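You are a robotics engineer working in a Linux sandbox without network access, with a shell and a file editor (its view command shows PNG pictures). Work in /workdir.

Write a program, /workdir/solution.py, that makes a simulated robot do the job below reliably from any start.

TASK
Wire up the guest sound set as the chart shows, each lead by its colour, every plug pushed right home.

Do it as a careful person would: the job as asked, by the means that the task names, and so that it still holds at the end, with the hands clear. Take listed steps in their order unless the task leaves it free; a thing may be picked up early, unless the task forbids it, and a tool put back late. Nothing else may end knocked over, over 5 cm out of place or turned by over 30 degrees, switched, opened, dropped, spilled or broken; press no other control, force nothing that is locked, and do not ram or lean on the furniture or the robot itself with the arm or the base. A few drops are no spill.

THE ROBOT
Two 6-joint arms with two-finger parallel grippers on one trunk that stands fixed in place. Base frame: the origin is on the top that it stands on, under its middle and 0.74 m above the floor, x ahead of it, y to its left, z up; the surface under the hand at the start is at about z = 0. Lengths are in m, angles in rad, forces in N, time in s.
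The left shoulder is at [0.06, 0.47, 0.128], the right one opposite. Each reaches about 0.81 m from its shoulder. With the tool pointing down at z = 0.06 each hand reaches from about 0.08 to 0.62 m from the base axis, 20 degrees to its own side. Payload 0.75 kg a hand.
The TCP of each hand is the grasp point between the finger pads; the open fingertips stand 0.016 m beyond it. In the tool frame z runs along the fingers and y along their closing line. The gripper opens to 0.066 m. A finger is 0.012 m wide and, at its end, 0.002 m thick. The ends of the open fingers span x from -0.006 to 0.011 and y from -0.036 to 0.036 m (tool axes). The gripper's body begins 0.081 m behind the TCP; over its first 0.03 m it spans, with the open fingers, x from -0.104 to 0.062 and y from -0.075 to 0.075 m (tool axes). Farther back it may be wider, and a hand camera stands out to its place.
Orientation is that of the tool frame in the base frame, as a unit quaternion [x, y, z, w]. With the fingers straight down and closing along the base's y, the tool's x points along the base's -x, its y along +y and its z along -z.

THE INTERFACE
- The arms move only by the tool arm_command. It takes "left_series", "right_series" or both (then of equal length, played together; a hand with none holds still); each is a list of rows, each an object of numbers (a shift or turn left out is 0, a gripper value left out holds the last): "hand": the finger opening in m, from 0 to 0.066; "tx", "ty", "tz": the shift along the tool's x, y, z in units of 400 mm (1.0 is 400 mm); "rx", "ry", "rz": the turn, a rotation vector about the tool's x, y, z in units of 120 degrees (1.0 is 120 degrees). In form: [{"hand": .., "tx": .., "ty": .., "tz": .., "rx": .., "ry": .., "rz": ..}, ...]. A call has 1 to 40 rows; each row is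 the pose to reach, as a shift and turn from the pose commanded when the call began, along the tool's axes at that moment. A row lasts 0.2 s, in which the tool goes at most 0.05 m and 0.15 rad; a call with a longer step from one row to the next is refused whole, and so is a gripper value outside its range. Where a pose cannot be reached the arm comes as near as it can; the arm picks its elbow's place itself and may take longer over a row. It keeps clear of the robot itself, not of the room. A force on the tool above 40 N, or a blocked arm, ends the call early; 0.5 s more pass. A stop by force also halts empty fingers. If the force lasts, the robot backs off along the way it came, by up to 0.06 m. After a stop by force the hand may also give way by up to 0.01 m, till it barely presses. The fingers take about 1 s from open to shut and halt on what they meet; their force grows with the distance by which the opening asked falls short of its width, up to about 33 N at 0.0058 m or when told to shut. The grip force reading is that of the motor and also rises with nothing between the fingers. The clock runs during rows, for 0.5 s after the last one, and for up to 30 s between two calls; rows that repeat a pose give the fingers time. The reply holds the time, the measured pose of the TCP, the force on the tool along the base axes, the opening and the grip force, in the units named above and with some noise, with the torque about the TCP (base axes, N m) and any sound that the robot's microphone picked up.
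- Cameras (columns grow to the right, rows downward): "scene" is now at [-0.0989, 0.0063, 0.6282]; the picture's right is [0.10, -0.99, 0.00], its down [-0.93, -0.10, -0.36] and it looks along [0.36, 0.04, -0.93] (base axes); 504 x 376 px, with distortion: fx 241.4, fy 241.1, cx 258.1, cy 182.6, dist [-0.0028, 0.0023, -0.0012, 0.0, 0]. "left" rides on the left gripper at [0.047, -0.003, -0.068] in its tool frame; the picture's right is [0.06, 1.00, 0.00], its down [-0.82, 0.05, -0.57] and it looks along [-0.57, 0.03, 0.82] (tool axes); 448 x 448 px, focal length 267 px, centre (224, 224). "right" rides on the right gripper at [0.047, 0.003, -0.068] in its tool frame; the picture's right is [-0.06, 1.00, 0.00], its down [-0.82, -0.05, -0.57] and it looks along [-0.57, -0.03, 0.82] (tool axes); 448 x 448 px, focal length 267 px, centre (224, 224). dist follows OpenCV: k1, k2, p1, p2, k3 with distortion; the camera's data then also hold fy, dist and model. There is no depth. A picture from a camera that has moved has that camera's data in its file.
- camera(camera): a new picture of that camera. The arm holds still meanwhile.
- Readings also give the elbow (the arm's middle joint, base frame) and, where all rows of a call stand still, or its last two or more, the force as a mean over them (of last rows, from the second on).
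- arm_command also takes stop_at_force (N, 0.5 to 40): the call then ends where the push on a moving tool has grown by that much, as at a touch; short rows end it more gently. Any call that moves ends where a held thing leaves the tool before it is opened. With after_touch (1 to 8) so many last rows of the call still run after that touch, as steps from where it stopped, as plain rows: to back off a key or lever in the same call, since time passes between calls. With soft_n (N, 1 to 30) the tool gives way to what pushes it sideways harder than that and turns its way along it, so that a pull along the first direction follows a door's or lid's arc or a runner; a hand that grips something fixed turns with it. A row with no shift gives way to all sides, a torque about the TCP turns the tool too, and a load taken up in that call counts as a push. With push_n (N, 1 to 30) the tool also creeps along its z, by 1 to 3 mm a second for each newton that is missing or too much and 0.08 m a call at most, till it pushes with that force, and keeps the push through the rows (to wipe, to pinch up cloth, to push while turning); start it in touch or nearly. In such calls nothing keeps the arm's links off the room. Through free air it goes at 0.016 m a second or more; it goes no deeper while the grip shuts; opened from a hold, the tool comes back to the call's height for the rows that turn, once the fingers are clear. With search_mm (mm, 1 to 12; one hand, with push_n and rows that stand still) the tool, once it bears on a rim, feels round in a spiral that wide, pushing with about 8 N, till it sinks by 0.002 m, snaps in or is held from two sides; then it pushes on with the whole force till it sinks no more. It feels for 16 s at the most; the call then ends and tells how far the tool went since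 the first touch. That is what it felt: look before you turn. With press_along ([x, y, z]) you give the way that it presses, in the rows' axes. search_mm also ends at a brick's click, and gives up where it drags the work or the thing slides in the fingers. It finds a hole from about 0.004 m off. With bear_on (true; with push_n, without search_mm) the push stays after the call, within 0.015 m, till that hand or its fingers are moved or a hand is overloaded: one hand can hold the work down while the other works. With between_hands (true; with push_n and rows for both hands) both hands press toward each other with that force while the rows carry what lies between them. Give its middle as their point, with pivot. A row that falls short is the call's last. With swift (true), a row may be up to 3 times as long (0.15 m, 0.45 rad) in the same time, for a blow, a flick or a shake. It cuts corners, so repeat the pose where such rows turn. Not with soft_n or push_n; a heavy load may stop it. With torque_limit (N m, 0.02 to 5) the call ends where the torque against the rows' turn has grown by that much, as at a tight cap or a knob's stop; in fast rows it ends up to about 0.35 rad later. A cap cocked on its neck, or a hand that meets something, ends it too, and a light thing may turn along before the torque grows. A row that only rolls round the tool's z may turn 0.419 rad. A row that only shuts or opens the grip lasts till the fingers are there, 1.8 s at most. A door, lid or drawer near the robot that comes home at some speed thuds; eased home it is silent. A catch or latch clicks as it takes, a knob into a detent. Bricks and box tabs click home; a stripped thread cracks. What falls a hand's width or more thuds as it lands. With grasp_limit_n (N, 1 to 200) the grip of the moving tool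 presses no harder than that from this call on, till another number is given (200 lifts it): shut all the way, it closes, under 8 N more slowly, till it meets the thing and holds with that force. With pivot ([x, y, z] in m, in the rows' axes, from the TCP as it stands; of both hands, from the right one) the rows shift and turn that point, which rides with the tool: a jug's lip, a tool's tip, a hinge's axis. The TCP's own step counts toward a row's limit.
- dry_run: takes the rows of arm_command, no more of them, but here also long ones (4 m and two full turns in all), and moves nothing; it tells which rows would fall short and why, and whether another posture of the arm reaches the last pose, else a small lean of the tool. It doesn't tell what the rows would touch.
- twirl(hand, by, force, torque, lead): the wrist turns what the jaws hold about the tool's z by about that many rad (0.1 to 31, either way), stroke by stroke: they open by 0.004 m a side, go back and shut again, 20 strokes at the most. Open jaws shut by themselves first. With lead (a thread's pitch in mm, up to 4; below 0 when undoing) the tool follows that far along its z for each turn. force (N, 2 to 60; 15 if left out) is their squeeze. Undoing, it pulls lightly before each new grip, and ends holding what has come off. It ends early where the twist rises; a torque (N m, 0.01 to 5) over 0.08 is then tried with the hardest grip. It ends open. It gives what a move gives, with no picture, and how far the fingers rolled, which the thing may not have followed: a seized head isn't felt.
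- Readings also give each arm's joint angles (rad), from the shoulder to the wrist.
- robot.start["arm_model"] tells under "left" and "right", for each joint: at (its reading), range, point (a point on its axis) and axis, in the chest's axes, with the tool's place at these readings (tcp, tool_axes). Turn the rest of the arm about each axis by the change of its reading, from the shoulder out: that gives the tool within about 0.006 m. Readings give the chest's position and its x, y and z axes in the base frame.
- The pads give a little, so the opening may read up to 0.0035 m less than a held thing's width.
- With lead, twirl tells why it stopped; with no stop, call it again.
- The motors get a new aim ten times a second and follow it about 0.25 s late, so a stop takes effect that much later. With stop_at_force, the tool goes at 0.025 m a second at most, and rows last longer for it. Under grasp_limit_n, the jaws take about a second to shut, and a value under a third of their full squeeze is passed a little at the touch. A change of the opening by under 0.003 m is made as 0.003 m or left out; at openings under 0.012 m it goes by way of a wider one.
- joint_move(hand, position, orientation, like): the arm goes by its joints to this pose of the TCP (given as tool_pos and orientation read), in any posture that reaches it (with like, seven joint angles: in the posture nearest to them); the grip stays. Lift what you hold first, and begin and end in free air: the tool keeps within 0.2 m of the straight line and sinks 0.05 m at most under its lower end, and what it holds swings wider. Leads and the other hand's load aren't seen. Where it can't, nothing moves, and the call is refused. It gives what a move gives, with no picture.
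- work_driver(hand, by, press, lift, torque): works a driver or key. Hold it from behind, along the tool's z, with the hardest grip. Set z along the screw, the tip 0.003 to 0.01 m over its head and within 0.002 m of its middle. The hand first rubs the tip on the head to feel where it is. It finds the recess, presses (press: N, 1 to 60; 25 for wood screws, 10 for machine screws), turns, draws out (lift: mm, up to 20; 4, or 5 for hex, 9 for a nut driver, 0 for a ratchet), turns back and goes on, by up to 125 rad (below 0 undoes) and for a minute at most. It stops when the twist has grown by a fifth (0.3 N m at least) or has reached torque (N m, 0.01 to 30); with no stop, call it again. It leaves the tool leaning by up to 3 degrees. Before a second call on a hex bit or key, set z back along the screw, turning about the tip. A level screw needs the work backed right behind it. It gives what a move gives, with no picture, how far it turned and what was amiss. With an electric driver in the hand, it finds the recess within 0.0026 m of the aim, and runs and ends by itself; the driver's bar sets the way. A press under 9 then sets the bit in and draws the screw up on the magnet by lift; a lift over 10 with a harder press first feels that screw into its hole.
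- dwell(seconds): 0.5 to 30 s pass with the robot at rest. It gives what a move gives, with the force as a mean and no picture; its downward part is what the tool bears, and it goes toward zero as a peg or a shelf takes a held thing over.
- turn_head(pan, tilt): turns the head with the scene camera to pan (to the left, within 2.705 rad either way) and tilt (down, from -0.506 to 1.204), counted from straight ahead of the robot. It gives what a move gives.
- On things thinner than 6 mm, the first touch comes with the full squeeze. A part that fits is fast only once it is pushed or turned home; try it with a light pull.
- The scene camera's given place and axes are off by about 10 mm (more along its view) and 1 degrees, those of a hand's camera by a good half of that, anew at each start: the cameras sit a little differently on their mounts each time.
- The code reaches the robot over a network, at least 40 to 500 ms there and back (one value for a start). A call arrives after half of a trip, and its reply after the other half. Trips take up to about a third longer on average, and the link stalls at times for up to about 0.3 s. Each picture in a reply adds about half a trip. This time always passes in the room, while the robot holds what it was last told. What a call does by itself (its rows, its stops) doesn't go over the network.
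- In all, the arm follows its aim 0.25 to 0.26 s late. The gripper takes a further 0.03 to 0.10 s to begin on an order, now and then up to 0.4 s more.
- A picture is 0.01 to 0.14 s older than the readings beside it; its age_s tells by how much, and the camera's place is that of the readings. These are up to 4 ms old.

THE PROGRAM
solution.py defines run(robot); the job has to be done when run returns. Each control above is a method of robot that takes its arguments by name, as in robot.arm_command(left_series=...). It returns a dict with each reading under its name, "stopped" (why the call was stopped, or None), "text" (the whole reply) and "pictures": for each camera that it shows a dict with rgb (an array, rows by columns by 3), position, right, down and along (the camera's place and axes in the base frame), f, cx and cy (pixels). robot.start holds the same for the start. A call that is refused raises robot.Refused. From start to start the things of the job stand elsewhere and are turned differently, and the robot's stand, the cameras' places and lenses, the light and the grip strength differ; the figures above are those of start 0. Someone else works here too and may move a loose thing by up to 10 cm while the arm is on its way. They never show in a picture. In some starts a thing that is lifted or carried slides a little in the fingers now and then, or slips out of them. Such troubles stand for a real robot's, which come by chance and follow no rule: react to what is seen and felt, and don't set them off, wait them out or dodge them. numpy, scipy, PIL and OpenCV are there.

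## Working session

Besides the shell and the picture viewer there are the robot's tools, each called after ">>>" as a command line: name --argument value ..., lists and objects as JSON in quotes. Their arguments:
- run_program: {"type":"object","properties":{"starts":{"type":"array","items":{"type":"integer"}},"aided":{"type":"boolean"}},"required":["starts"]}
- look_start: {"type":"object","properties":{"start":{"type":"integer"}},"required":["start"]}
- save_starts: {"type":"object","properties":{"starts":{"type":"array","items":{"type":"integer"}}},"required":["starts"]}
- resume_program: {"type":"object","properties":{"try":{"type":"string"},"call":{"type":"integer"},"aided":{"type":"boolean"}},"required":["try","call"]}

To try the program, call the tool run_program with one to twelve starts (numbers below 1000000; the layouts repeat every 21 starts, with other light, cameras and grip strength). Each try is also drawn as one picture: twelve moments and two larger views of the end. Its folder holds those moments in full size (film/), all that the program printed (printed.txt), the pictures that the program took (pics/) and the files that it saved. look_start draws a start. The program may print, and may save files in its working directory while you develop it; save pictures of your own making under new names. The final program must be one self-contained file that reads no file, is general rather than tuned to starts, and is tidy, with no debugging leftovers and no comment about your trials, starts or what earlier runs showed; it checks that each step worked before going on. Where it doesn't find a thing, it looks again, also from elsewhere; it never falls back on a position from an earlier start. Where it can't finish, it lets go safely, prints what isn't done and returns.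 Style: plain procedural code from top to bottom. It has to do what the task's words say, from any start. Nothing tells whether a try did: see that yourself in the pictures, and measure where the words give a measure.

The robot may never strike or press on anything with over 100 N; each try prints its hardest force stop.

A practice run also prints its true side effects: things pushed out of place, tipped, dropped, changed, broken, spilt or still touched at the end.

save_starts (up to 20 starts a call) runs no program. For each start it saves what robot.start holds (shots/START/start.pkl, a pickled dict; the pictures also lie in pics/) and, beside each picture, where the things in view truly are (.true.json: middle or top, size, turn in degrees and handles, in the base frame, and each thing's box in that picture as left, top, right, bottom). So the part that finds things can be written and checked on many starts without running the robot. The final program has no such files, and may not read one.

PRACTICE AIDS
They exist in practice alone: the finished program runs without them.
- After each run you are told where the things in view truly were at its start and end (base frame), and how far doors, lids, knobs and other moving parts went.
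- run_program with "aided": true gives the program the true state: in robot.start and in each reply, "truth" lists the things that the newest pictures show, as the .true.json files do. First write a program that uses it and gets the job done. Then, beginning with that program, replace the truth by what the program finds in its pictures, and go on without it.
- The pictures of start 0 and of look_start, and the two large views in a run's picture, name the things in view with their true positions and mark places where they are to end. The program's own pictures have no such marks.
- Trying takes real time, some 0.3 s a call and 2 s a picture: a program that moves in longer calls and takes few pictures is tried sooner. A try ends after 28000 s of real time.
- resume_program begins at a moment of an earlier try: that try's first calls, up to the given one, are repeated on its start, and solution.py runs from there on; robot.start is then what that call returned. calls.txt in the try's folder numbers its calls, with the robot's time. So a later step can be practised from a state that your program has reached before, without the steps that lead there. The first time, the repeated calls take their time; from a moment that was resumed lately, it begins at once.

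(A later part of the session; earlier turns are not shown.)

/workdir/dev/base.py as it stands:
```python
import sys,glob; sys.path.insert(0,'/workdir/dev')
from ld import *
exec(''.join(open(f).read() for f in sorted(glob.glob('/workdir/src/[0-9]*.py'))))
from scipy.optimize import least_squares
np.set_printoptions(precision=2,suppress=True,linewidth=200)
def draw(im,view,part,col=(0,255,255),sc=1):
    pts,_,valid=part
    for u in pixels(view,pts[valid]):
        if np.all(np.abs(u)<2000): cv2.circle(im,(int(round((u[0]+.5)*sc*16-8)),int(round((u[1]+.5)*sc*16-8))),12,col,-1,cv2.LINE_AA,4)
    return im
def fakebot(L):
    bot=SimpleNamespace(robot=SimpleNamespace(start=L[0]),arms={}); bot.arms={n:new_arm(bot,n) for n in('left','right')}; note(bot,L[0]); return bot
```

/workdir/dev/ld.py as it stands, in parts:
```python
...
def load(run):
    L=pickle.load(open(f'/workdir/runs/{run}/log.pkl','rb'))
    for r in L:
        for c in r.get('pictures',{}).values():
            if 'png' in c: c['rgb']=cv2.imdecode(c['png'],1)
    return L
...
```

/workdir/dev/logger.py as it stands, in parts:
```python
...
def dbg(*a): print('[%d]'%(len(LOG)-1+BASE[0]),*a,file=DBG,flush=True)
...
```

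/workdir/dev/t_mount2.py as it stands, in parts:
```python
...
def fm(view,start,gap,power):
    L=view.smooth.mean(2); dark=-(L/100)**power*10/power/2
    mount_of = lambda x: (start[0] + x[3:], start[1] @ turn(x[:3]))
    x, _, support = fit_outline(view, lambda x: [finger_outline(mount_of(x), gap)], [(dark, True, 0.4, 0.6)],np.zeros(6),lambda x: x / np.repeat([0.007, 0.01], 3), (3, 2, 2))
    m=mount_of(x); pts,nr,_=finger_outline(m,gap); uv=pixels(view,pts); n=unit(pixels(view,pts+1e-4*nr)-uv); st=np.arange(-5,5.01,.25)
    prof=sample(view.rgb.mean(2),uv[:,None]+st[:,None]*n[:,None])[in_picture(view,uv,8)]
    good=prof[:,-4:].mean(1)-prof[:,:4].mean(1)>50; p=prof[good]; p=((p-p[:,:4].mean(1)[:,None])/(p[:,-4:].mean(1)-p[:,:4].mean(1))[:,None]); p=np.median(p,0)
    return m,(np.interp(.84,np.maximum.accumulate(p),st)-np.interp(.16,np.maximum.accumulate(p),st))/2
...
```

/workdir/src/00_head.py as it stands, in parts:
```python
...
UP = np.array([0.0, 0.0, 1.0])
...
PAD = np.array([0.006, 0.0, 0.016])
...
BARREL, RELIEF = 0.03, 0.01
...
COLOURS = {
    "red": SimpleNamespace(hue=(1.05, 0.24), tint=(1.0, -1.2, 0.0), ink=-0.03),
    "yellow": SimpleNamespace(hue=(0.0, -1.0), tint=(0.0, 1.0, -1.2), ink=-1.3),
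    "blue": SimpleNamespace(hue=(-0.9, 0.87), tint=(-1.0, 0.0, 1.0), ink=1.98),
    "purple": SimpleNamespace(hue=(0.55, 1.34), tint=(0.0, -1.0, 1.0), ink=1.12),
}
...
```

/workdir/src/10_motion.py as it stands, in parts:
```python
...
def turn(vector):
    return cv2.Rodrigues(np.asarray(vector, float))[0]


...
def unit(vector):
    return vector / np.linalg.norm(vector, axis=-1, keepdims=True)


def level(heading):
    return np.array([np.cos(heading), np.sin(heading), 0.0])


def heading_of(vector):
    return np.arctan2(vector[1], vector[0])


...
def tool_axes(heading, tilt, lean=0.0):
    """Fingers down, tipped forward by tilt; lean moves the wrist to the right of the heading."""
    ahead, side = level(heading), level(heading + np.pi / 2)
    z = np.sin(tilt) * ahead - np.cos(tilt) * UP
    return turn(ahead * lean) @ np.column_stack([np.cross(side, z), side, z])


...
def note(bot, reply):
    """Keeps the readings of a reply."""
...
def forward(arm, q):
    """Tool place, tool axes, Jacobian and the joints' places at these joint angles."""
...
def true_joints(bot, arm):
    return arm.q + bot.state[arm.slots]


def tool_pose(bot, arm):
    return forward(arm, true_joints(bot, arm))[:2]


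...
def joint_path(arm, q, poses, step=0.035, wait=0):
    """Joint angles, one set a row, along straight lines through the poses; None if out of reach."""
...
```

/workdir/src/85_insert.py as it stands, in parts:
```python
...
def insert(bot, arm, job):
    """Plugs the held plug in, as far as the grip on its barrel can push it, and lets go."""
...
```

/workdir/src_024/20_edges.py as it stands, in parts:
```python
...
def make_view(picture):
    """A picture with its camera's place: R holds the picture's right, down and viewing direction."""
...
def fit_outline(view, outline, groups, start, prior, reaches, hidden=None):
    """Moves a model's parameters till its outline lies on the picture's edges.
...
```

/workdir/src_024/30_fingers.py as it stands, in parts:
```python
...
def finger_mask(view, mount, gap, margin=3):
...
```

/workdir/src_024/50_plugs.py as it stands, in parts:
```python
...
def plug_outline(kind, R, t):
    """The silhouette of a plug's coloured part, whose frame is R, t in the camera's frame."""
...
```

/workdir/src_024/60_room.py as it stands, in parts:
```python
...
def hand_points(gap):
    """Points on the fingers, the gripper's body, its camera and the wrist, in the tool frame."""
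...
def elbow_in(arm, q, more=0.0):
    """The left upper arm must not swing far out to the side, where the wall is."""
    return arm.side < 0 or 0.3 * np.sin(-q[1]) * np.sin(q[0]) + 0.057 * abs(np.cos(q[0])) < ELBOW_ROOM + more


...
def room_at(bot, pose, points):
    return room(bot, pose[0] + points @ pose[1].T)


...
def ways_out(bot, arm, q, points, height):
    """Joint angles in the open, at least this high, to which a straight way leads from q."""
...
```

View /workdir/view/m.png

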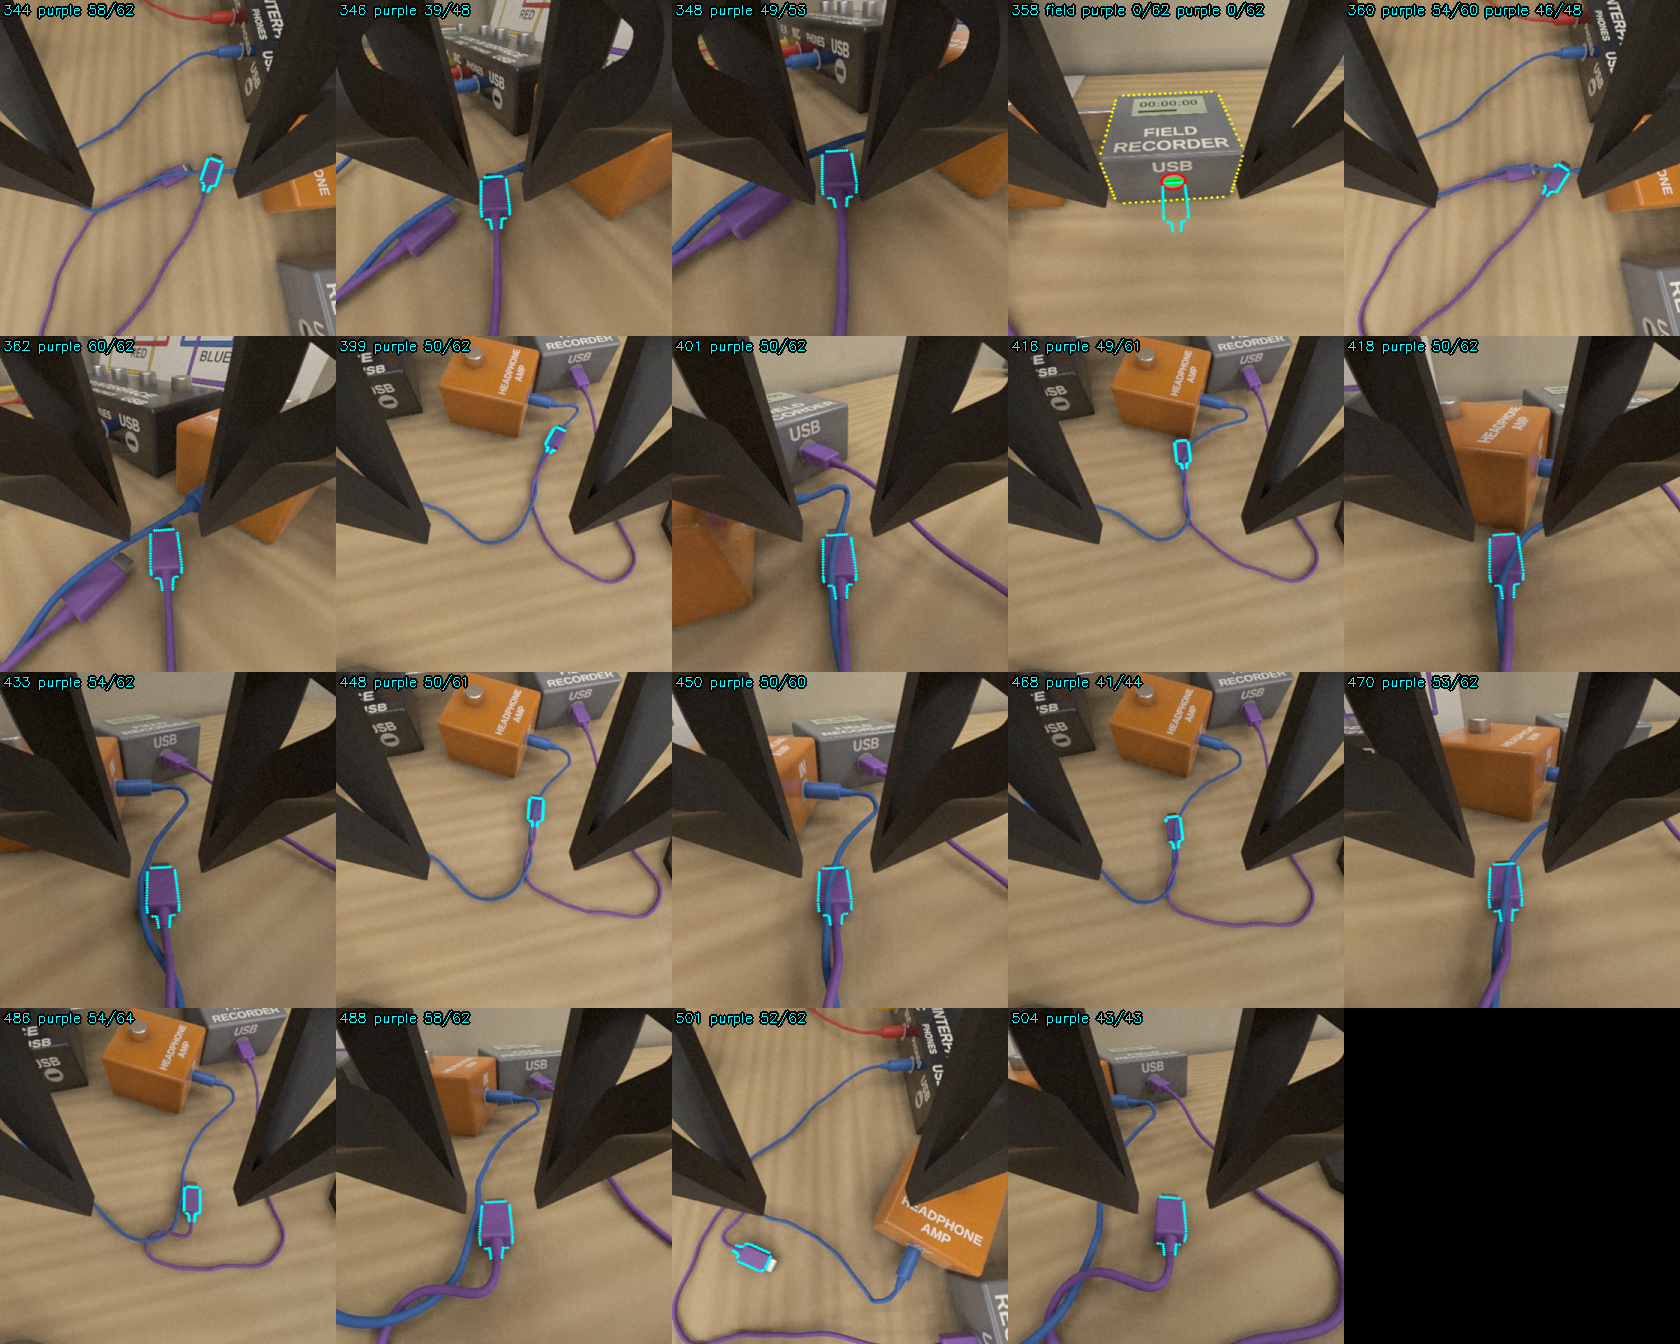

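```bash
cd /workdir; grep -E "CONNECT|closed|see_box head|SEEK" runs/026_start38/dbg.txt | awk -F'[][]' '$2>=240' | cut -c1-110|head -30; awk -F'[][]' '$2>=204 && $2<=246' runs/026_start30/dbg.txt | cut -c1-150 | awk 'NR<22 || /see_box|INSP/';  python3 - <<'E'
import sys; sys.path.insert(0,'dev')
from ld import *
L=load('026_start38'); last=None
for r in L:
    for t in r.get('truth') or []:
        if t['name']=='headphone amp':
            k=(tuple(np.round(t['centre'],3)),t['yaw'])
            if k!=last: print(r.get('n'),k); last=k
E
```

```text
[264] CONNECT blue headphone amp
[267] see_box headphone amp True ((58, 67), (28, 28), (12, 12)) 0.5 [ 318.2 -179.8    1.3]
[269] SEEK blue headphone amp [237.5 -47.6   4.8] h107 p-1
[276]   closed st -17.4 dep 5.2 tilt 12.5 yaw 0.0 roll 0.0 gap 12.6
[309] see_box headphone amp True ((61, 70), (14, 14), (0, 0)) 2.1 [ 318.1 -180.7    1.2]
[309] CONNECT blue audio interface
[313] SEEK blue audio interface [209.2 -89.4   4.1] h104 p-0
[319]   closed st -18.4 dep 4.3 tilt 13.3 yaw 0.0 roll 0.0 gap 12.4
[352] CONNECT purple field recorder
[356] SEEK purple field recorder [124.6 -66.    5.8] h113 p0
[364]   closed st -17.9 dep 3.8 tilt 14.7 yaw -0.0 roll 0.0 gap 16.8
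[389] CONNECT purple audio interface
[396] SEEK purple audio interface [ 128.  -163.8    2.9] h81 p1
[405]   closed st -18.3 dep 3.5 tilt 14.7 yaw 0.0 roll 0.0 gap 16.8
[432] CONNECT red mic preamp
[435] CONNECT red audio interface
[437] CONNECT yellow jingle player
[439] CONNECT yellow audio interface
[441] CONNECT blue headphone amp
[444] see_box headphone amp False ((10, 70), (2, 15), (0, 0)) 3.2 [ 322.1 -186.5    0. ]
[446] see_box headphone amp True ((61, 70), (13, 13), (0, 0)) 3.6 [ 316.5 -207.7   10.5]
[446] CONNECT blue audio interface
[448] CONNECT purple field recorder
[450] CONNECT purple audio interface
[204]   watch tip [-6.  -0.2  1.1] [-0.1  0.1 -0. ] st -16.8 dep 2.5 tilt 13.1 yaw -0.2 roll 0.1 gap 10.5 (38, 38) ((6, 9), (13, 13), (7, 7)) F [-4.1 
[206]   watch tip [-3.2  0.1 -0.6] [0.  0.3 0. ] st -16.8 dep 2.5 tilt 13.1 yaw -0.1 roll 0.1 gap 10.5 (38, 38) ((7, 10), (12, 12), (6, 6)) F [-4.7 -0
[207]     push 0 tip [-1.   0.6  0.1] pad [0.6 0.2] rot [-0.1  0.2 -0. ] F [-4.3  0.2 -0.3]
[208]     push 0 tip [1.7 0.5 0.4] pad [0.5 0.5] rot [-0.1  0.3 -0.1] F [-4.9  0.4 -0.6]
[209]     push 0 tip [2.9 1.1 0.1] pad [1.1 0.3] rot [ 0.1  0.4 -0.1] F [-5.4 -0.5 -1.5]
[210]     push 2 tip [ 4.   0.3 -0. ] pad [0.4 0.2] rot [-0.2  0.4 -0.2] F [-6.4 -0.9  0.2]
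[211]     push 3 tip [ 4.3  1.5 -1.1] pad [ 1.4 -0.8] rot [0.1 0.5 0.1] F [-8.5  0.6 -1.8]
[212]     push 6 tip [ 6.1  3.3 -1.1] pad [ 3.3 -0.9] rot [ 0.   0.5 -0. ] F [-11.   -0.3  -2.1]
[213]     push 7 tip [ 7.4  5.  -1.3] pad [ 4.9 -1. ] rot [-0.   0.4  0.3] F [-11.    1.1  -2.7]
[214]     push 8 tip [11.4  5.1 -1.2] pad [ 4.9 -1.1] rot [0.  0.1 0.4] F [-12.8   3.2  -3.8]
[215]     push 7 tip [13.1  5.5 -2.2] pad [ 5.2 -1.9] rot [0.3 0.5 0.5] F [-14.5   2.4  -2. ]
[216]     push 7 tip [13.7  4.7 -1.7] pad [ 4.7 -1.4] rot [0.3 0.4 0.1] F [-18.7   2.    2.7]
[217]     push 10 tip [14.4  6.2 -1.6] pad [ 6.2 -1.4] rot [0.4 0.4 0.1] F [-16.6   2.   -2.2]
[218]     push 12 tip [15.1  6.4 -1.5] pad [ 6.5 -1.2] rot [ 0.3  0.5 -0. ] F [-23.6   2.7   3.7]
[219]     push 14 tip [15.4  7.8 -2.7] pad [ 7.9 -2.3] rot [ 0.6  0.6 -0.1] F [-26.9   4.4   2.9]
[220]     push 17 tip [17.2  9.8 -2.5] pad [ 9.8 -2.3] rot [0.8 0.4 0.1] F [-24.2   6.4  -0.1]
[221]     push 18 tip [18.1 11.1 -2.4] pad [11.  -2.3] rot [0.9 0.3 0.3] F [-31.1   6.2   2.1]
[222]     push 19 tip [20.3 13.1 -2.4] pad [13.  -2.3] rot [1.2 0.2 0.2] F [-30.    5.3  -2.9]
[223]     push 20 tip [21.  13.5 -1.9] pad [13.6 -2. ] rot [ 1.3 -0.1 -0.2] F [ 4.1 -1.6 -2. ]
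[223]   THRUST False
[225]     push 0 tip [18.3 11.4 -1.8] pad [11.5 -1.3] rot [ 1.2  0.7 -0.3] F [-12.1   6.    2.9]
[244] see_box jingle player False ((26, 66), (1, 17), (0, 0)) 4.9 [365.7 395.8   9.1]
[246] see_box jingle player True ((77, 77), (0, 16), (0, 0)) 2.6 [372.1 409.8   1.3]
[246] INSPECT yellow jingle player True out 6.0 (65, 65) [(array([360., 403.,  30.]), -83.0, 91)] [(array([429., 407.,  32.]), -88.0, 0)]
None ((np.float64(0.375), np.float64(-0.186), np.float64(0.037)), -92.0)
65 ((np.float64(0.376), np.float64(-0.186), np.float64(0.037)), -92.0)
66 ((np.float64(0.379), np.float64(-0.186), np.float64(0.037)), -92.0)
67 ((np.float64(0.38), np.float64(-0.186), np.float64(0.037)), -92.0)
68 ((np.float64(0.38), np.float64(-0.187), np.float64(0.037)), -91.0)
69 ((np.float64(0.381), np.float64(-0.187), np.float64(0.037)), -91.0)
293 ((np.float64(0.381), np.float64(-0.188), np.float64(0.037)), -90.0)
367 ((np.float64(0.373), np.float64(-0.198), np.float64(0.037)), -79.0)
```

```bash
cd /workdir; python3 - <<'E'
import sys; sys.path.insert(0,'dev')
from ld import *
L=load('026_start40')
for r in L:
    if r.get('n') in range(226,234): print(r['n'],r['call'],r.get('left_tool_pos'),r.get('left_joint angles'),r.get('left_finger_gap'),len(r['args'].get('left_series',[])),[l[:400] for l in r['text'].split('\n') if 'reach' in l])
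E
python3 dev/show.py 026_start40 4 0.9 219 221 223 227; python3 - <<'E'
import cv2,glob,numpy as np
a=cv2.imread('/workdir/view/m.png'); f=sorted(glob.glob('/workdir/runs/026_start40/film/*'))[-1]; print(f); b=cv2.imread(f); b=cv2.resize(b,None,fx=500/b.shape[0],fy=500/b.shape[0]); b=cv2.copyMakeBorder(b,0,0,0,a.shape[1]-b.shape[1],0); cv2.imwrite('/workdir/view/m.png',np.vstack([a,b]))
E
```

```text
226 arm_command [0.2255, 0.2896, 0.0511] [0.637, -0.147, 0.0, 2.398, 0.29, 0.953, -1.817] 0.0108 4 []
227 camera None None None 0 []
228 arm_command [0.1785, 0.2773, 0.0237] [0.284, -0.082, 0.0, 2.885, 1.501, 0.866, -2.611] 0.0108 13 []
229 arm_command [0.1791, 0.2771, 0.0202] [0.284, -0.058, 0.0, 2.885, 1.525, 0.862, -2.641] 0.0108 2 []
230 arm_command [0.1779, 0.2768, 0.0191] [0.284, -0.047, 0.0, 2.885, 1.529, 0.867, -2.656] 0.0209 1 []
231 arm_command [0.177, 0.2836, 0.0254] [0.234, -0.094, 0.0, 2.887, 1.435, 0.892, -2.608] 0.0209 3 ["left hand out of reach, approached as far as the arm can: row 2 (row 2: the arm would meet the robot's body; short by 0.012 m and 0.0 rad)"]
232 arm_command [0.1772, 0.2835, 0.026] [0.234, -0.098, 0.0, 2.892, 1.447, 0.892, -2.609] 0.0298 1 []
233 arm_command [0.1771, 0.2835, 0.0259] [0.232, -0.098, 0.0, 2.892, 1.447, 0.892, -2.609] 0.0298 3 ["left hand out of reach, approached as far as the arm can: row 1 (row 1: the arm would meet the robot's body; short by 0.012 m and 0.017 rad)"]
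/workdir/runs/026_start40/film/11_812s.png
```

View /workdir/view/m.png

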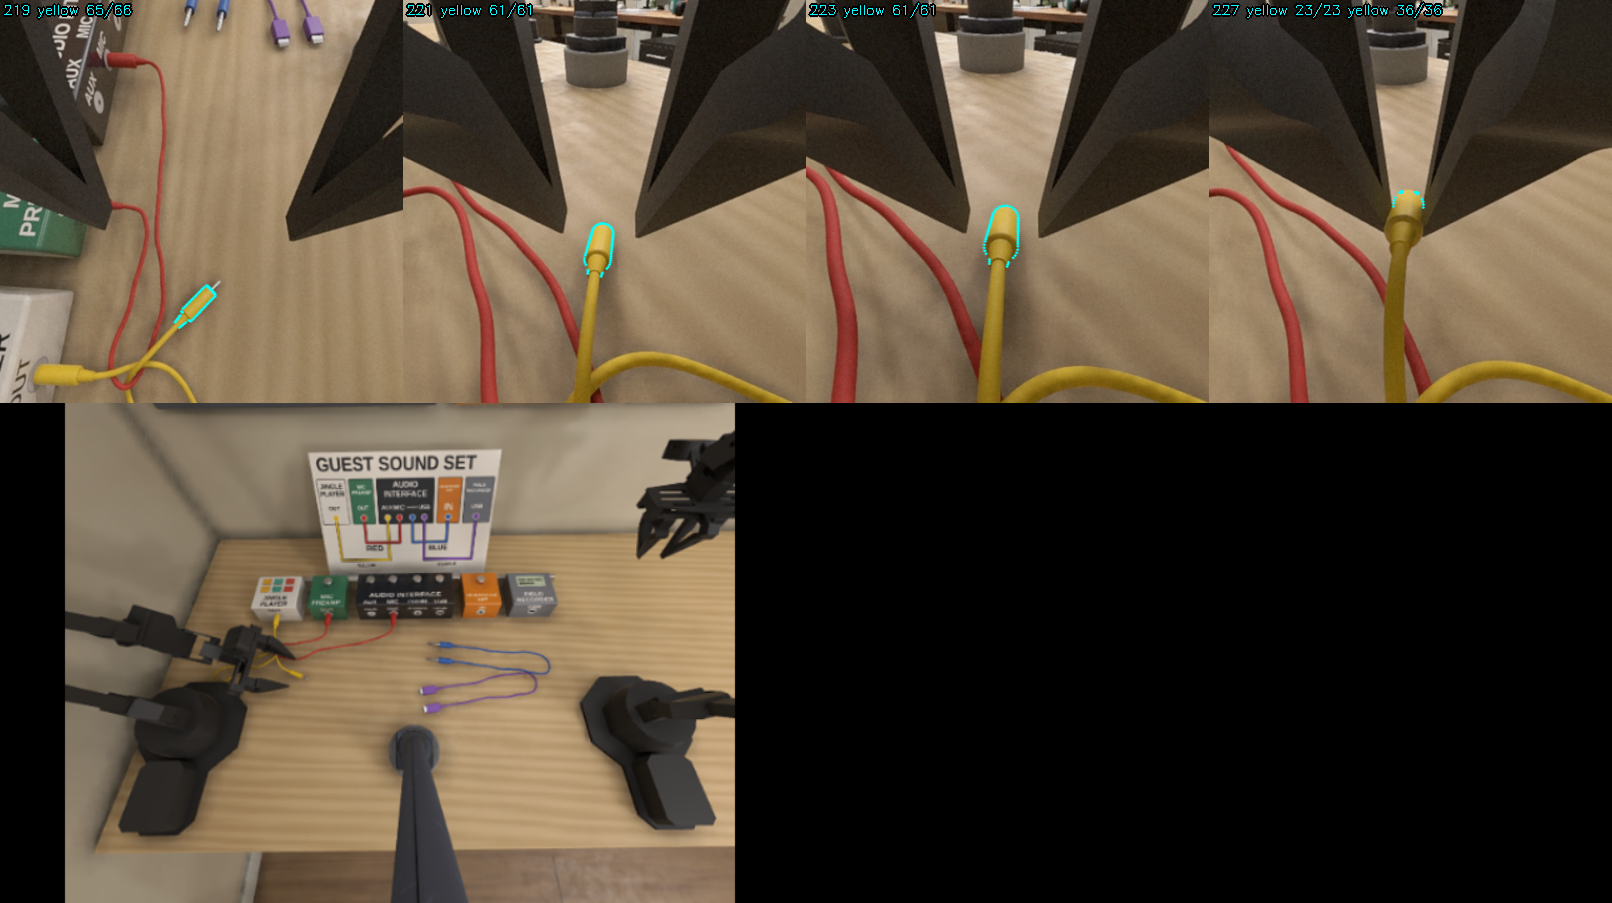

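```bash
cd /workdir; cat > /tmp/t.py <<'E'
exec(open('/workdir/dev/base.py').read())
L=load('026_start40'); r=[r for r in L if r.get('n')==233][0]; bot=r['bot']; arm=bot.arms['left']
q=true_joints(bot,arm); print(q,arm.range.T); p,R=tool_pose(bot,arm); pts=hand_points(0.04); print(p,R,room_at(bot,(p,R),pts),elbow_in(arm,q))
for h in (.09,.13):
  up_=tool_axes(heading_of(R[:,1])-np.pi/2,-.17); rise=h-p[2]
  for pose in ((p + rise * UP, R), (p - rise * R[:, 2], R), (p + rise * UP - 0.02 * level(0.0), R),(p + rise * UP, up_), (p + rise * UP + 0.025 * unit(p * [1, 1, 0]), R)):
    path=joint_path(arm,q,[pose],.015); print(round(room_at(bot,pose,pts),3),None if path is None else (min(room_at(bot,forward(arm,s),pts) for s in path),all(elbow_in(arm,s,.005) for s in path)))
print(len(ways_out(bot,arm,q,pts,.09)))
L=load('026_start30')
for r in L:
    if r.get('n') in range(206,226) and r['call']!='camera':
        b=r['bot']; a=b.arms['left']; t=[t for t in r.get('truth') or [] if t['name']=='jingle player']
        qq=true_joints(b,a); print(r['n'],qq,(a.aim-a.q)*1e3,'%.3f'%(0.3*np.sin(-qq[1])*np.sin(qq[0])+.057*abs(np.cos(qq[0]))),[(x['centre'],x['yaw']) for x in t])
E
python3 /tmp/t.py
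```

```text
[ 0.23 -0.1   2.9   1.48  0.88 -2.7 ] [[-3.05 -1.82  0.03 -3.05 -1.83 -3.05]
 [ 3.05  1.22  3.11  3.05  2.2   3.05]]
[0.18 0.28 0.03] [[ 0.03  1.   -0.03]
 [ 0.62 -0.04 -0.78]
 [-0.78  0.   -0.62]] 0.00697310989299707 True
0.007 (np.float64(0.006972885307237081), True)
-0.017 (np.float64(-0.016582100239405644), True)
-0.004 (np.float64(-0.0044768544336716565), True)
0.074 (np.float64(0.00907539121408682), False)
0.004 (np.float64(0.003914099699708115), True)
0.007 (np.float64(0.006972792674750386), True)
-0.017 (np.float64(-0.016884013128626058), True)
-0.004 (np.float64(-0.004477009658414535), True)
0.074 (np.float64(0.009075360516937164), False)
0.004 (np.float64(0.0038989374805660088), True)
0
207 [ 0.35 -0.13  2.41 -0.17  0.68  0.64] [ -3.19  10.39 -12.06   2.39   2.26  -4.95] 0.067 [([0.422, 0.401, 0.032], -80.0)]
208 [ 0.35 -0.13  2.4  -0.17  0.68  0.63] [ -3.01   8.96 -10.03   0.79  -0.95  -2.99] 0.067 [([0.422, 0.401, 0.032], -80.0)]
209 [ 0.34 -0.12  2.39 -0.17  0.69  0.62] [ -3.83  11.29 -12.64   1.8   -3.13  -4.33] 0.066 [([0.422, 0.401, 0.032], -80.0)]
210 [ 0.34 -0.12  2.39 -0.16  0.68  0.61] [ -5.46  10.95 -15.76  -7.26  -4.3    2.79] 0.066 [([0.422, 0.401, 0.032], -80.0)]
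211 [ 0.34 -0.12  2.39 -0.17  0.68  0.62] [-10.08   9.3  -21.81  -1.57  -8.77  -9.86] 0.065 [([0.423, 0.401, 0.032], -81.0)]
212 [ 0.33 -0.11  2.39 -0.17  0.68  0.61] [ -3.64   6.86 -24.91 -11.32 -14.36   5.51] 0.065 [([0.424, 0.403, 0.032], -82.0)]
213 [ 0.32 -0.11  2.39 -0.17  0.68  0.61] [ -1.26  10.38 -31.7  -11.69 -13.52   2.34] 0.065 [([0.425, 0.403, 0.032], -83.0)]
214 [ 0.32 -0.1   2.38 -0.17  0.67  0.61] [ -0.84   4.09 -28.89  -9.62 -13.64  -0.53] 0.064 [([0.425, 0.404, 0.032], -84.0)]
215 [ 0.31 -0.09  2.37 -0.17  0.68  0.6 ] [ -2.33   4.59 -28.15  -3.85 -14.89  -7.54] 0.063 [([0.425, 0.404, 0.032], -84.0)]
216 [ 0.31 -0.09  2.37 -0.17  0.68  0.6 ] [ -6.79   8.89 -32.96  -6.36 -17.14  -2.43] 0.063 [([0.425, 0.404, 0.032], -84.0)]
217 [ 0.31 -0.09  2.37 -0.17  0.68  0.59] [ -7.31   9.42 -38.46  -7.12 -23.69  -1.7 ] 0.063 [([0.426, 0.404, 0.032], -84.0)]
218 [ 0.3  -0.09  2.36 -0.16  0.68  0.58] [ -6.82   9.3  -42.09 -17.55 -29.85   8.78] 0.063 [([0.426, 0.405, 0.032], -85.0)]
219 [ 0.3  -0.09  2.36 -0.17  0.68  0.58] [ -9.32   6.22 -47.74 -14.93 -35.96   7.24] 0.062 [([0.427, 0.405, 0.032], -85.0)]
220 [ 0.3  -0.09  2.36 -0.18  0.68  0.59] [ -8.85   3.9  -50.95 -11.39 -42.51   1.57] 0.062 [([0.428, 0.406, 0.032], -87.0)]
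221 [ 0.29 -0.08  2.36 -0.18  0.68  0.59] [ -9.22   7.52 -56.96  -9.5  -44.38  -2.48] 0.062 [([0.429, 0.407, 0.032], -87.0)]
222 [ 0.29 -0.08  2.36 -0.19  0.68  0.58] [ -6.68   4.95 -58.83  -7.37 -49.91   0.65] 0.061 [([0.43, 0.408, 0.032], -89.0)]
223 [ 0.29 -0.08  2.36 -0.19  0.68  0.58] [ 0.  2. -2.  7.  4.  3.] 0.062 [([0.43, 0.408, 0.032], -89.0)]
225 [ 0.29 -0.08  2.35 -0.19  0.69  0.6 ] [ 17.32  16.85 -23.96  13.61 -11.83  14.41] 0.061 [([0.429, 0.407, 0.032], -88.0)]
```

```bash
cd /workdir; grep -E "SEAT|see_box jing" runs/026_start30/dbg.txt | head -8 | cut -c1-110; awk -F'[][]' '$2>=36 && $2<=58' runs/026_start30/dbg.txt | grep push | cut -c1-100 | tail -14; cat > dev/t_dep.py <<'E'
exec(open('/workdir/dev/t_mount2.py').read().split('def one')[0])
import re
def fp(view,colour,kind,pose,hidden,power):
    middle=np.array([BARREL/2,0,0]); spread=np.array([0.02, 0.06, 0.03, 0.002, 0.001, 0.002])*2
    def moved(x):
        R = pose[1] @ turn(x[:3]); return pose[0] + pose[1] @ (x[3:] - middle) + R @ middle, R
    outline = lambda x: [plug_outline(kind, *moved(x)[::-1])]
    lin=cv2.GaussianBlur((view.rgb/128)**power*128/power,(0,0),.7)
    g=[(lin@np.float32(COLOURS[colour].tint),True,7/power,.5)]
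    x,_,s=fit_outline(view,outline,g,np.zeros(6),lambda x:x/spread,(3,2,2,2),hidden); return moved(x)
def one(run):
  L=load(run); bot=fakebot(L); txt=[]; T=open('/workdir/runs/%s/dbg.txt'%run).read()
  held={int(m[1]):m for m in re.finditer(r'\[(\d+)\]   HELD st \S+ dep (\S+)',T)}; closed={int(m[1]):float(m[2]) for m in re.finditer(r'\[(\d+)\]   closed st \S+ dep (\S+)',T)}
  blur={};mounts={}
  for r in L[1:]:
    note(bot,r)
    if r['call']=='camera' and 'scene' not in r['pictures']:
        (cam,c),=r['pictures'].items(); a=r['bot'].arms[cam]; v=make_view(c)
        if cam not in blur: mounts[cam],blur[cam]=fm(v,a.mount,a.gap,1.6)
        if r['n'] in held and r['n']-2 in closed and a.held is not None and len(txt)<9:
            eye,axes=a.mount; near=(axes.T@(a.held[0]-eye),axes.T@a.held[1]); hid=finger_mask(v,a.mount,a.gap,1); row=[]
            for pw,(e,ax) in((1,a.mount),(1,mounts[cam]),(2.2,mounts[cam])):
                t,R=fp(v,a.job.colour,a.job.kind,near,hid,pw); c_=(ax@R).T@(PAD-(e+ax@t)); row.append(-c_[2]*1e3)
            txt.append((a.job.colour,blur[cam],closed[r['n']-2],*row))
  return txt
runs=[os.path.basename(f) for f in glob.glob('/workdir/runs/024*')+glob.glob('/workdir/runs/026*')]
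with Pool(2) as P: T=sum(P.map(one,runs),[])
for c in COLOURS:
    A=np.array([t[1:] for t in T if t[0]==c])
    for lo,hi in((0,.5),(.5,.8),(.8,2)):
        s=A[(A[:,0]>lo)&(A[:,0]<=hi)]
        if len(s): print(c,hi,len(s),np.median(s,0),s[:,2:].std(0))
E
python3 dev/t_dep.py
```

```text
[14] see_box jingle player True ((63, 63), (24, 28), (12, 12)) 0.7 [347.8 376.3  22. ]
[14] SEAT mic preamp
[31] SEAT audio interface
[46] SEAT jingle player
[60] see_box jingle player True ((60, 61), (28, 28), (12, 12)) 2.9 [366.1 394.    8.1]
[67] SEAT headphone amp
[78] SEAT field recorder
[184] see_box jingle player True ((68, 69), (26, 28), (12, 12)) 0.6 [365.9 395.8   8.8]
[40]     push 14 (array([368.3,  62.2,  44.9]), array([-21. ,   6.1,   0.5]))
[41]     push 17 (array([369.4,  61.4,  41.8]), array([-26.2,   5.9,   0.4]))
[42]     push 19 (array([369.1,  61. ,  41.9]), array([-27.6,   5.2,   0.3]))
[43]     push 22 (array([367.9,  59.2,  42.6]), array([ 1.4, -2.7,  1.3]))
[48]     push 0 (array([329.2, 377.8,  42.8]), array([-7. ,  1.3,  1.4]))
[49]     push 1 (array([333.5, 377.8,  40.8]), array([-13.4,   1.8,   5.2]))
[50]     push 2 (array([338.6, 378.2,  40.8]), array([-11.2,   1.1,   2.5]))
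[51]     push 3 (array([343.8, 376.9,  40.9]), array([-10.6,   0.1,   2.4]))
[52]     push 4 (array([349.5, 374.5,  42.1]), array([-8.2, -0.3,  0.6]))
[53]     push 5 (array([355. , 373.1,  41.8]), array([-10.1,   0.2,  -0.3]))
[54]     push 6 (array([359.5, 373.9,  41.4]), array([-15.3,   0.2,   2.7]))
[55]     push 7 (array([359.8, 373.1,  40.7]), array([-27.4,   0.8,   8.1]))
[56]     push 10 (array([359.9, 373.6,  40.4]), array([-29.6,   1.1,   8.4]))
[57]     push 13 (array([359.5, 373.8,  40.5]), array([-2.6,  1.6,  6.5]))
red 0.5 20 [0.41 4.95 5.44 6.01 7.15] [0.88 0.9  1.36]
red 0.8 15 [0.69 4.5  4.08 4.96 7.54] [1.14 1.05 1.2 ]
red 2 2 [0.93 2.65 2.23 3.55 5.6 ] [0.39 0.38 0.15]
yellow 0.5 20 [0.41 3.65 4.65 5.13 6.29] [0.83 0.81 1.45]
yellow 0.8 15 [0.69 2.7  3.02 3.79 5.31] [1.2  1.07 1.14]
yellow 2 7 [0.93 1.1  0.2  1.53 2.84] [0.56 0.56 0.45]
blue 0.5 10 [0.39 4.7  5.07 5.54 6.46] [0.69 0.66 0.77]
blue 0.8 19 [0.56 4.7  4.73 5.49 6.91] [0.92 0.96 1.09]
blue 2 4 [0.9  3.5  4.23 5.21 6.31] [0.21 0.21 0.3 ]
purple 0.5 11 [0.39 3.5  3.95 4.43 4.57] [1.78 1.77 1.76]
purple 0.8 19 [0.56 3.3  3.42 4.13 4.55] [1.19 1.08 1.34]
purple 2 4 [0.9  2.35 2.82 3.73 3.99] [0.2  0.14 0.11]
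```

```bash
cd /workdir; python3 - <<'E'
import re,glob,numpy as np
D={}
for f in glob.glob('runs/024*/dbg.txt')+glob.glob('runs/026*/dbg.txt'):
    for l in open(f):
        m=re.search(r'INSPECT (\w+) (\w+) \w+ True out (\S+) \(.*?\) \[\(array\(\[(.*?)\]\).*?\[\(array\(\[(.*?)\]\)',l)
        if m:
            p=np.array(m[4].split(','),float); b=np.array(m[5].split(','),float)
            d=b[0]-p[0]-{'red':55,'blue':55,'yellow':63,'purple':65.5}[m[1]]
            D.setdefault(m[1],[]).append((float(m[3]),d,f.split('/')[1]))
for c,v in D.items():
    a=np.array([x[:2] for x in v]); h=a[np.abs(a[:,1])<=1,0]; print(c,len(h),np.percentile(h,[0,5,50,95,100]),[x for x in v if abs(x[1])>1 or x[0]>.8])
E
```

```text
red 73 [-0.8  -0.7  -0.3   0.22  0.7 ] [(1.6, np.float64(2.0), '026_start32'), (1.8, np.float64(2.0), '026_start32')]
yellow 65 [-1.4  -0.98 -0.5  -0.2   0.  ] [(6.0, np.float64(6.0), '026_start30')]
blue 71 [-0.7  -0.65 -0.3   0.45  0.7 ] []
purple 72 [-0.8   -0.245  0.2    0.545  0.8  ] [(6.0, np.float64(5.5), '024_start5'), (7.3, np.float64(5.5), '024_start5'), (7.3, np.float64(5.5), '024_start5')]
```

```bash
cd /workdir; python3 - <<'E'
import re,glob,numpy as np
D={}
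for f in glob.glob('runs/024*/dbg.txt')+glob.glob('runs/026*/dbg.txt'):
    g=None
    for l in open(f):
        if 'CONNECT' in l: col=l.split()[2]
        if 'SHOVE' in l: g=('shove',0,0)
        m=re.search(r'grasp (\w+) st (\S+) .*floor (\S+)',l)
        if m: g=(m[1],int(m[2]) if m[1]=='MOVE' else 0,float(m[3])>2)
        m=re.search(r'closed .* gap (\S+)',l)
        if m: D.setdefault((col,)+g,[]).append(float(m[1]))
for k in sorted(D): v=sorted(D[k]); print(k,v if len(v)<9 else (len(v),v[:3],v[-4:]))
E
grep -B6 "closed.*gap \(1[01]\.\|[89]\.\)" runs/026_start{21,29,39}/dbg.txt | grep -B4 "closed st -3" | cut -c1-120 | head -30
```

```text
('blue', 'firm', 0, False) (35, [12.2, 12.2, 12.3], [12.7, 12.7, 12.7, 12.7])
('purple', 'MOVE', -54, False) [5.5]
('purple', 'MOVE', -46, False) [2.1]
('purple', 'MOVE', -38, False) [3.4, 11.9, 17.2]
('purple', 'MOVE', -19, False) [17.4, 17.4, 17.4]
('purple', 'MOVE', -19, True) [17.4, 17.4, 17.4, 19.4, 19.9, 19.9]
('purple', 'MOVE', -10, False) [17.4]
('purple', 'firm', 0, False) (39, [16.7, 16.7, 16.8], [17.1, 17.8, 18.1, 18.3])
('purple', 'shove', 0, 0) [5.6, 12.2]
('red', 'MOVE', -19, True) [5.1, 13.0]
('red', 'MOVE', -5, False) [13.0]
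('red', 'firm', 0, False) (37, [12.2, 12.3, 12.3], [12.6, 12.7, 12.7, 12.7])
('red', 'shove', 0, 0) [6.1]
('yellow', 'MOVE', -38, False) [5.8, 6.3]
('yellow', 'MOVE', -5, False) [10.8, 10.9, 11.0]
('yellow', 'firm', 0, False) (130, [10.3, 10.3, 10.4], [10.8, 10.8, 10.8, 10.9])
('yellow', 'shove', 0, 0) [5.3]
runs/026_start39/dbg.txt-[249]   lying [ 77.9 104.5   5. ] h-91 p1 (66, 66)
runs/026_start39/dbg.txt-[249]   grasp MOVE st -5 gap 18 tilt 15 lean 6 floor 0.7 turn 0 cords 336
runs/026_start39/dbg.txt-[251]   lying [ 78.1 104.9   5.3] h-91 p2 (65, 65)
runs/026_start39/dbg.txt-[253]   settled [-0.4 -0.5  0.3] [-0.9 -1.1  2.3]
runs/026_start39/dbg.txt:[254]   closed st -3.7 dep 2.5 tilt 13.5 yaw 0.0 roll 0.0 gap 10.8
```

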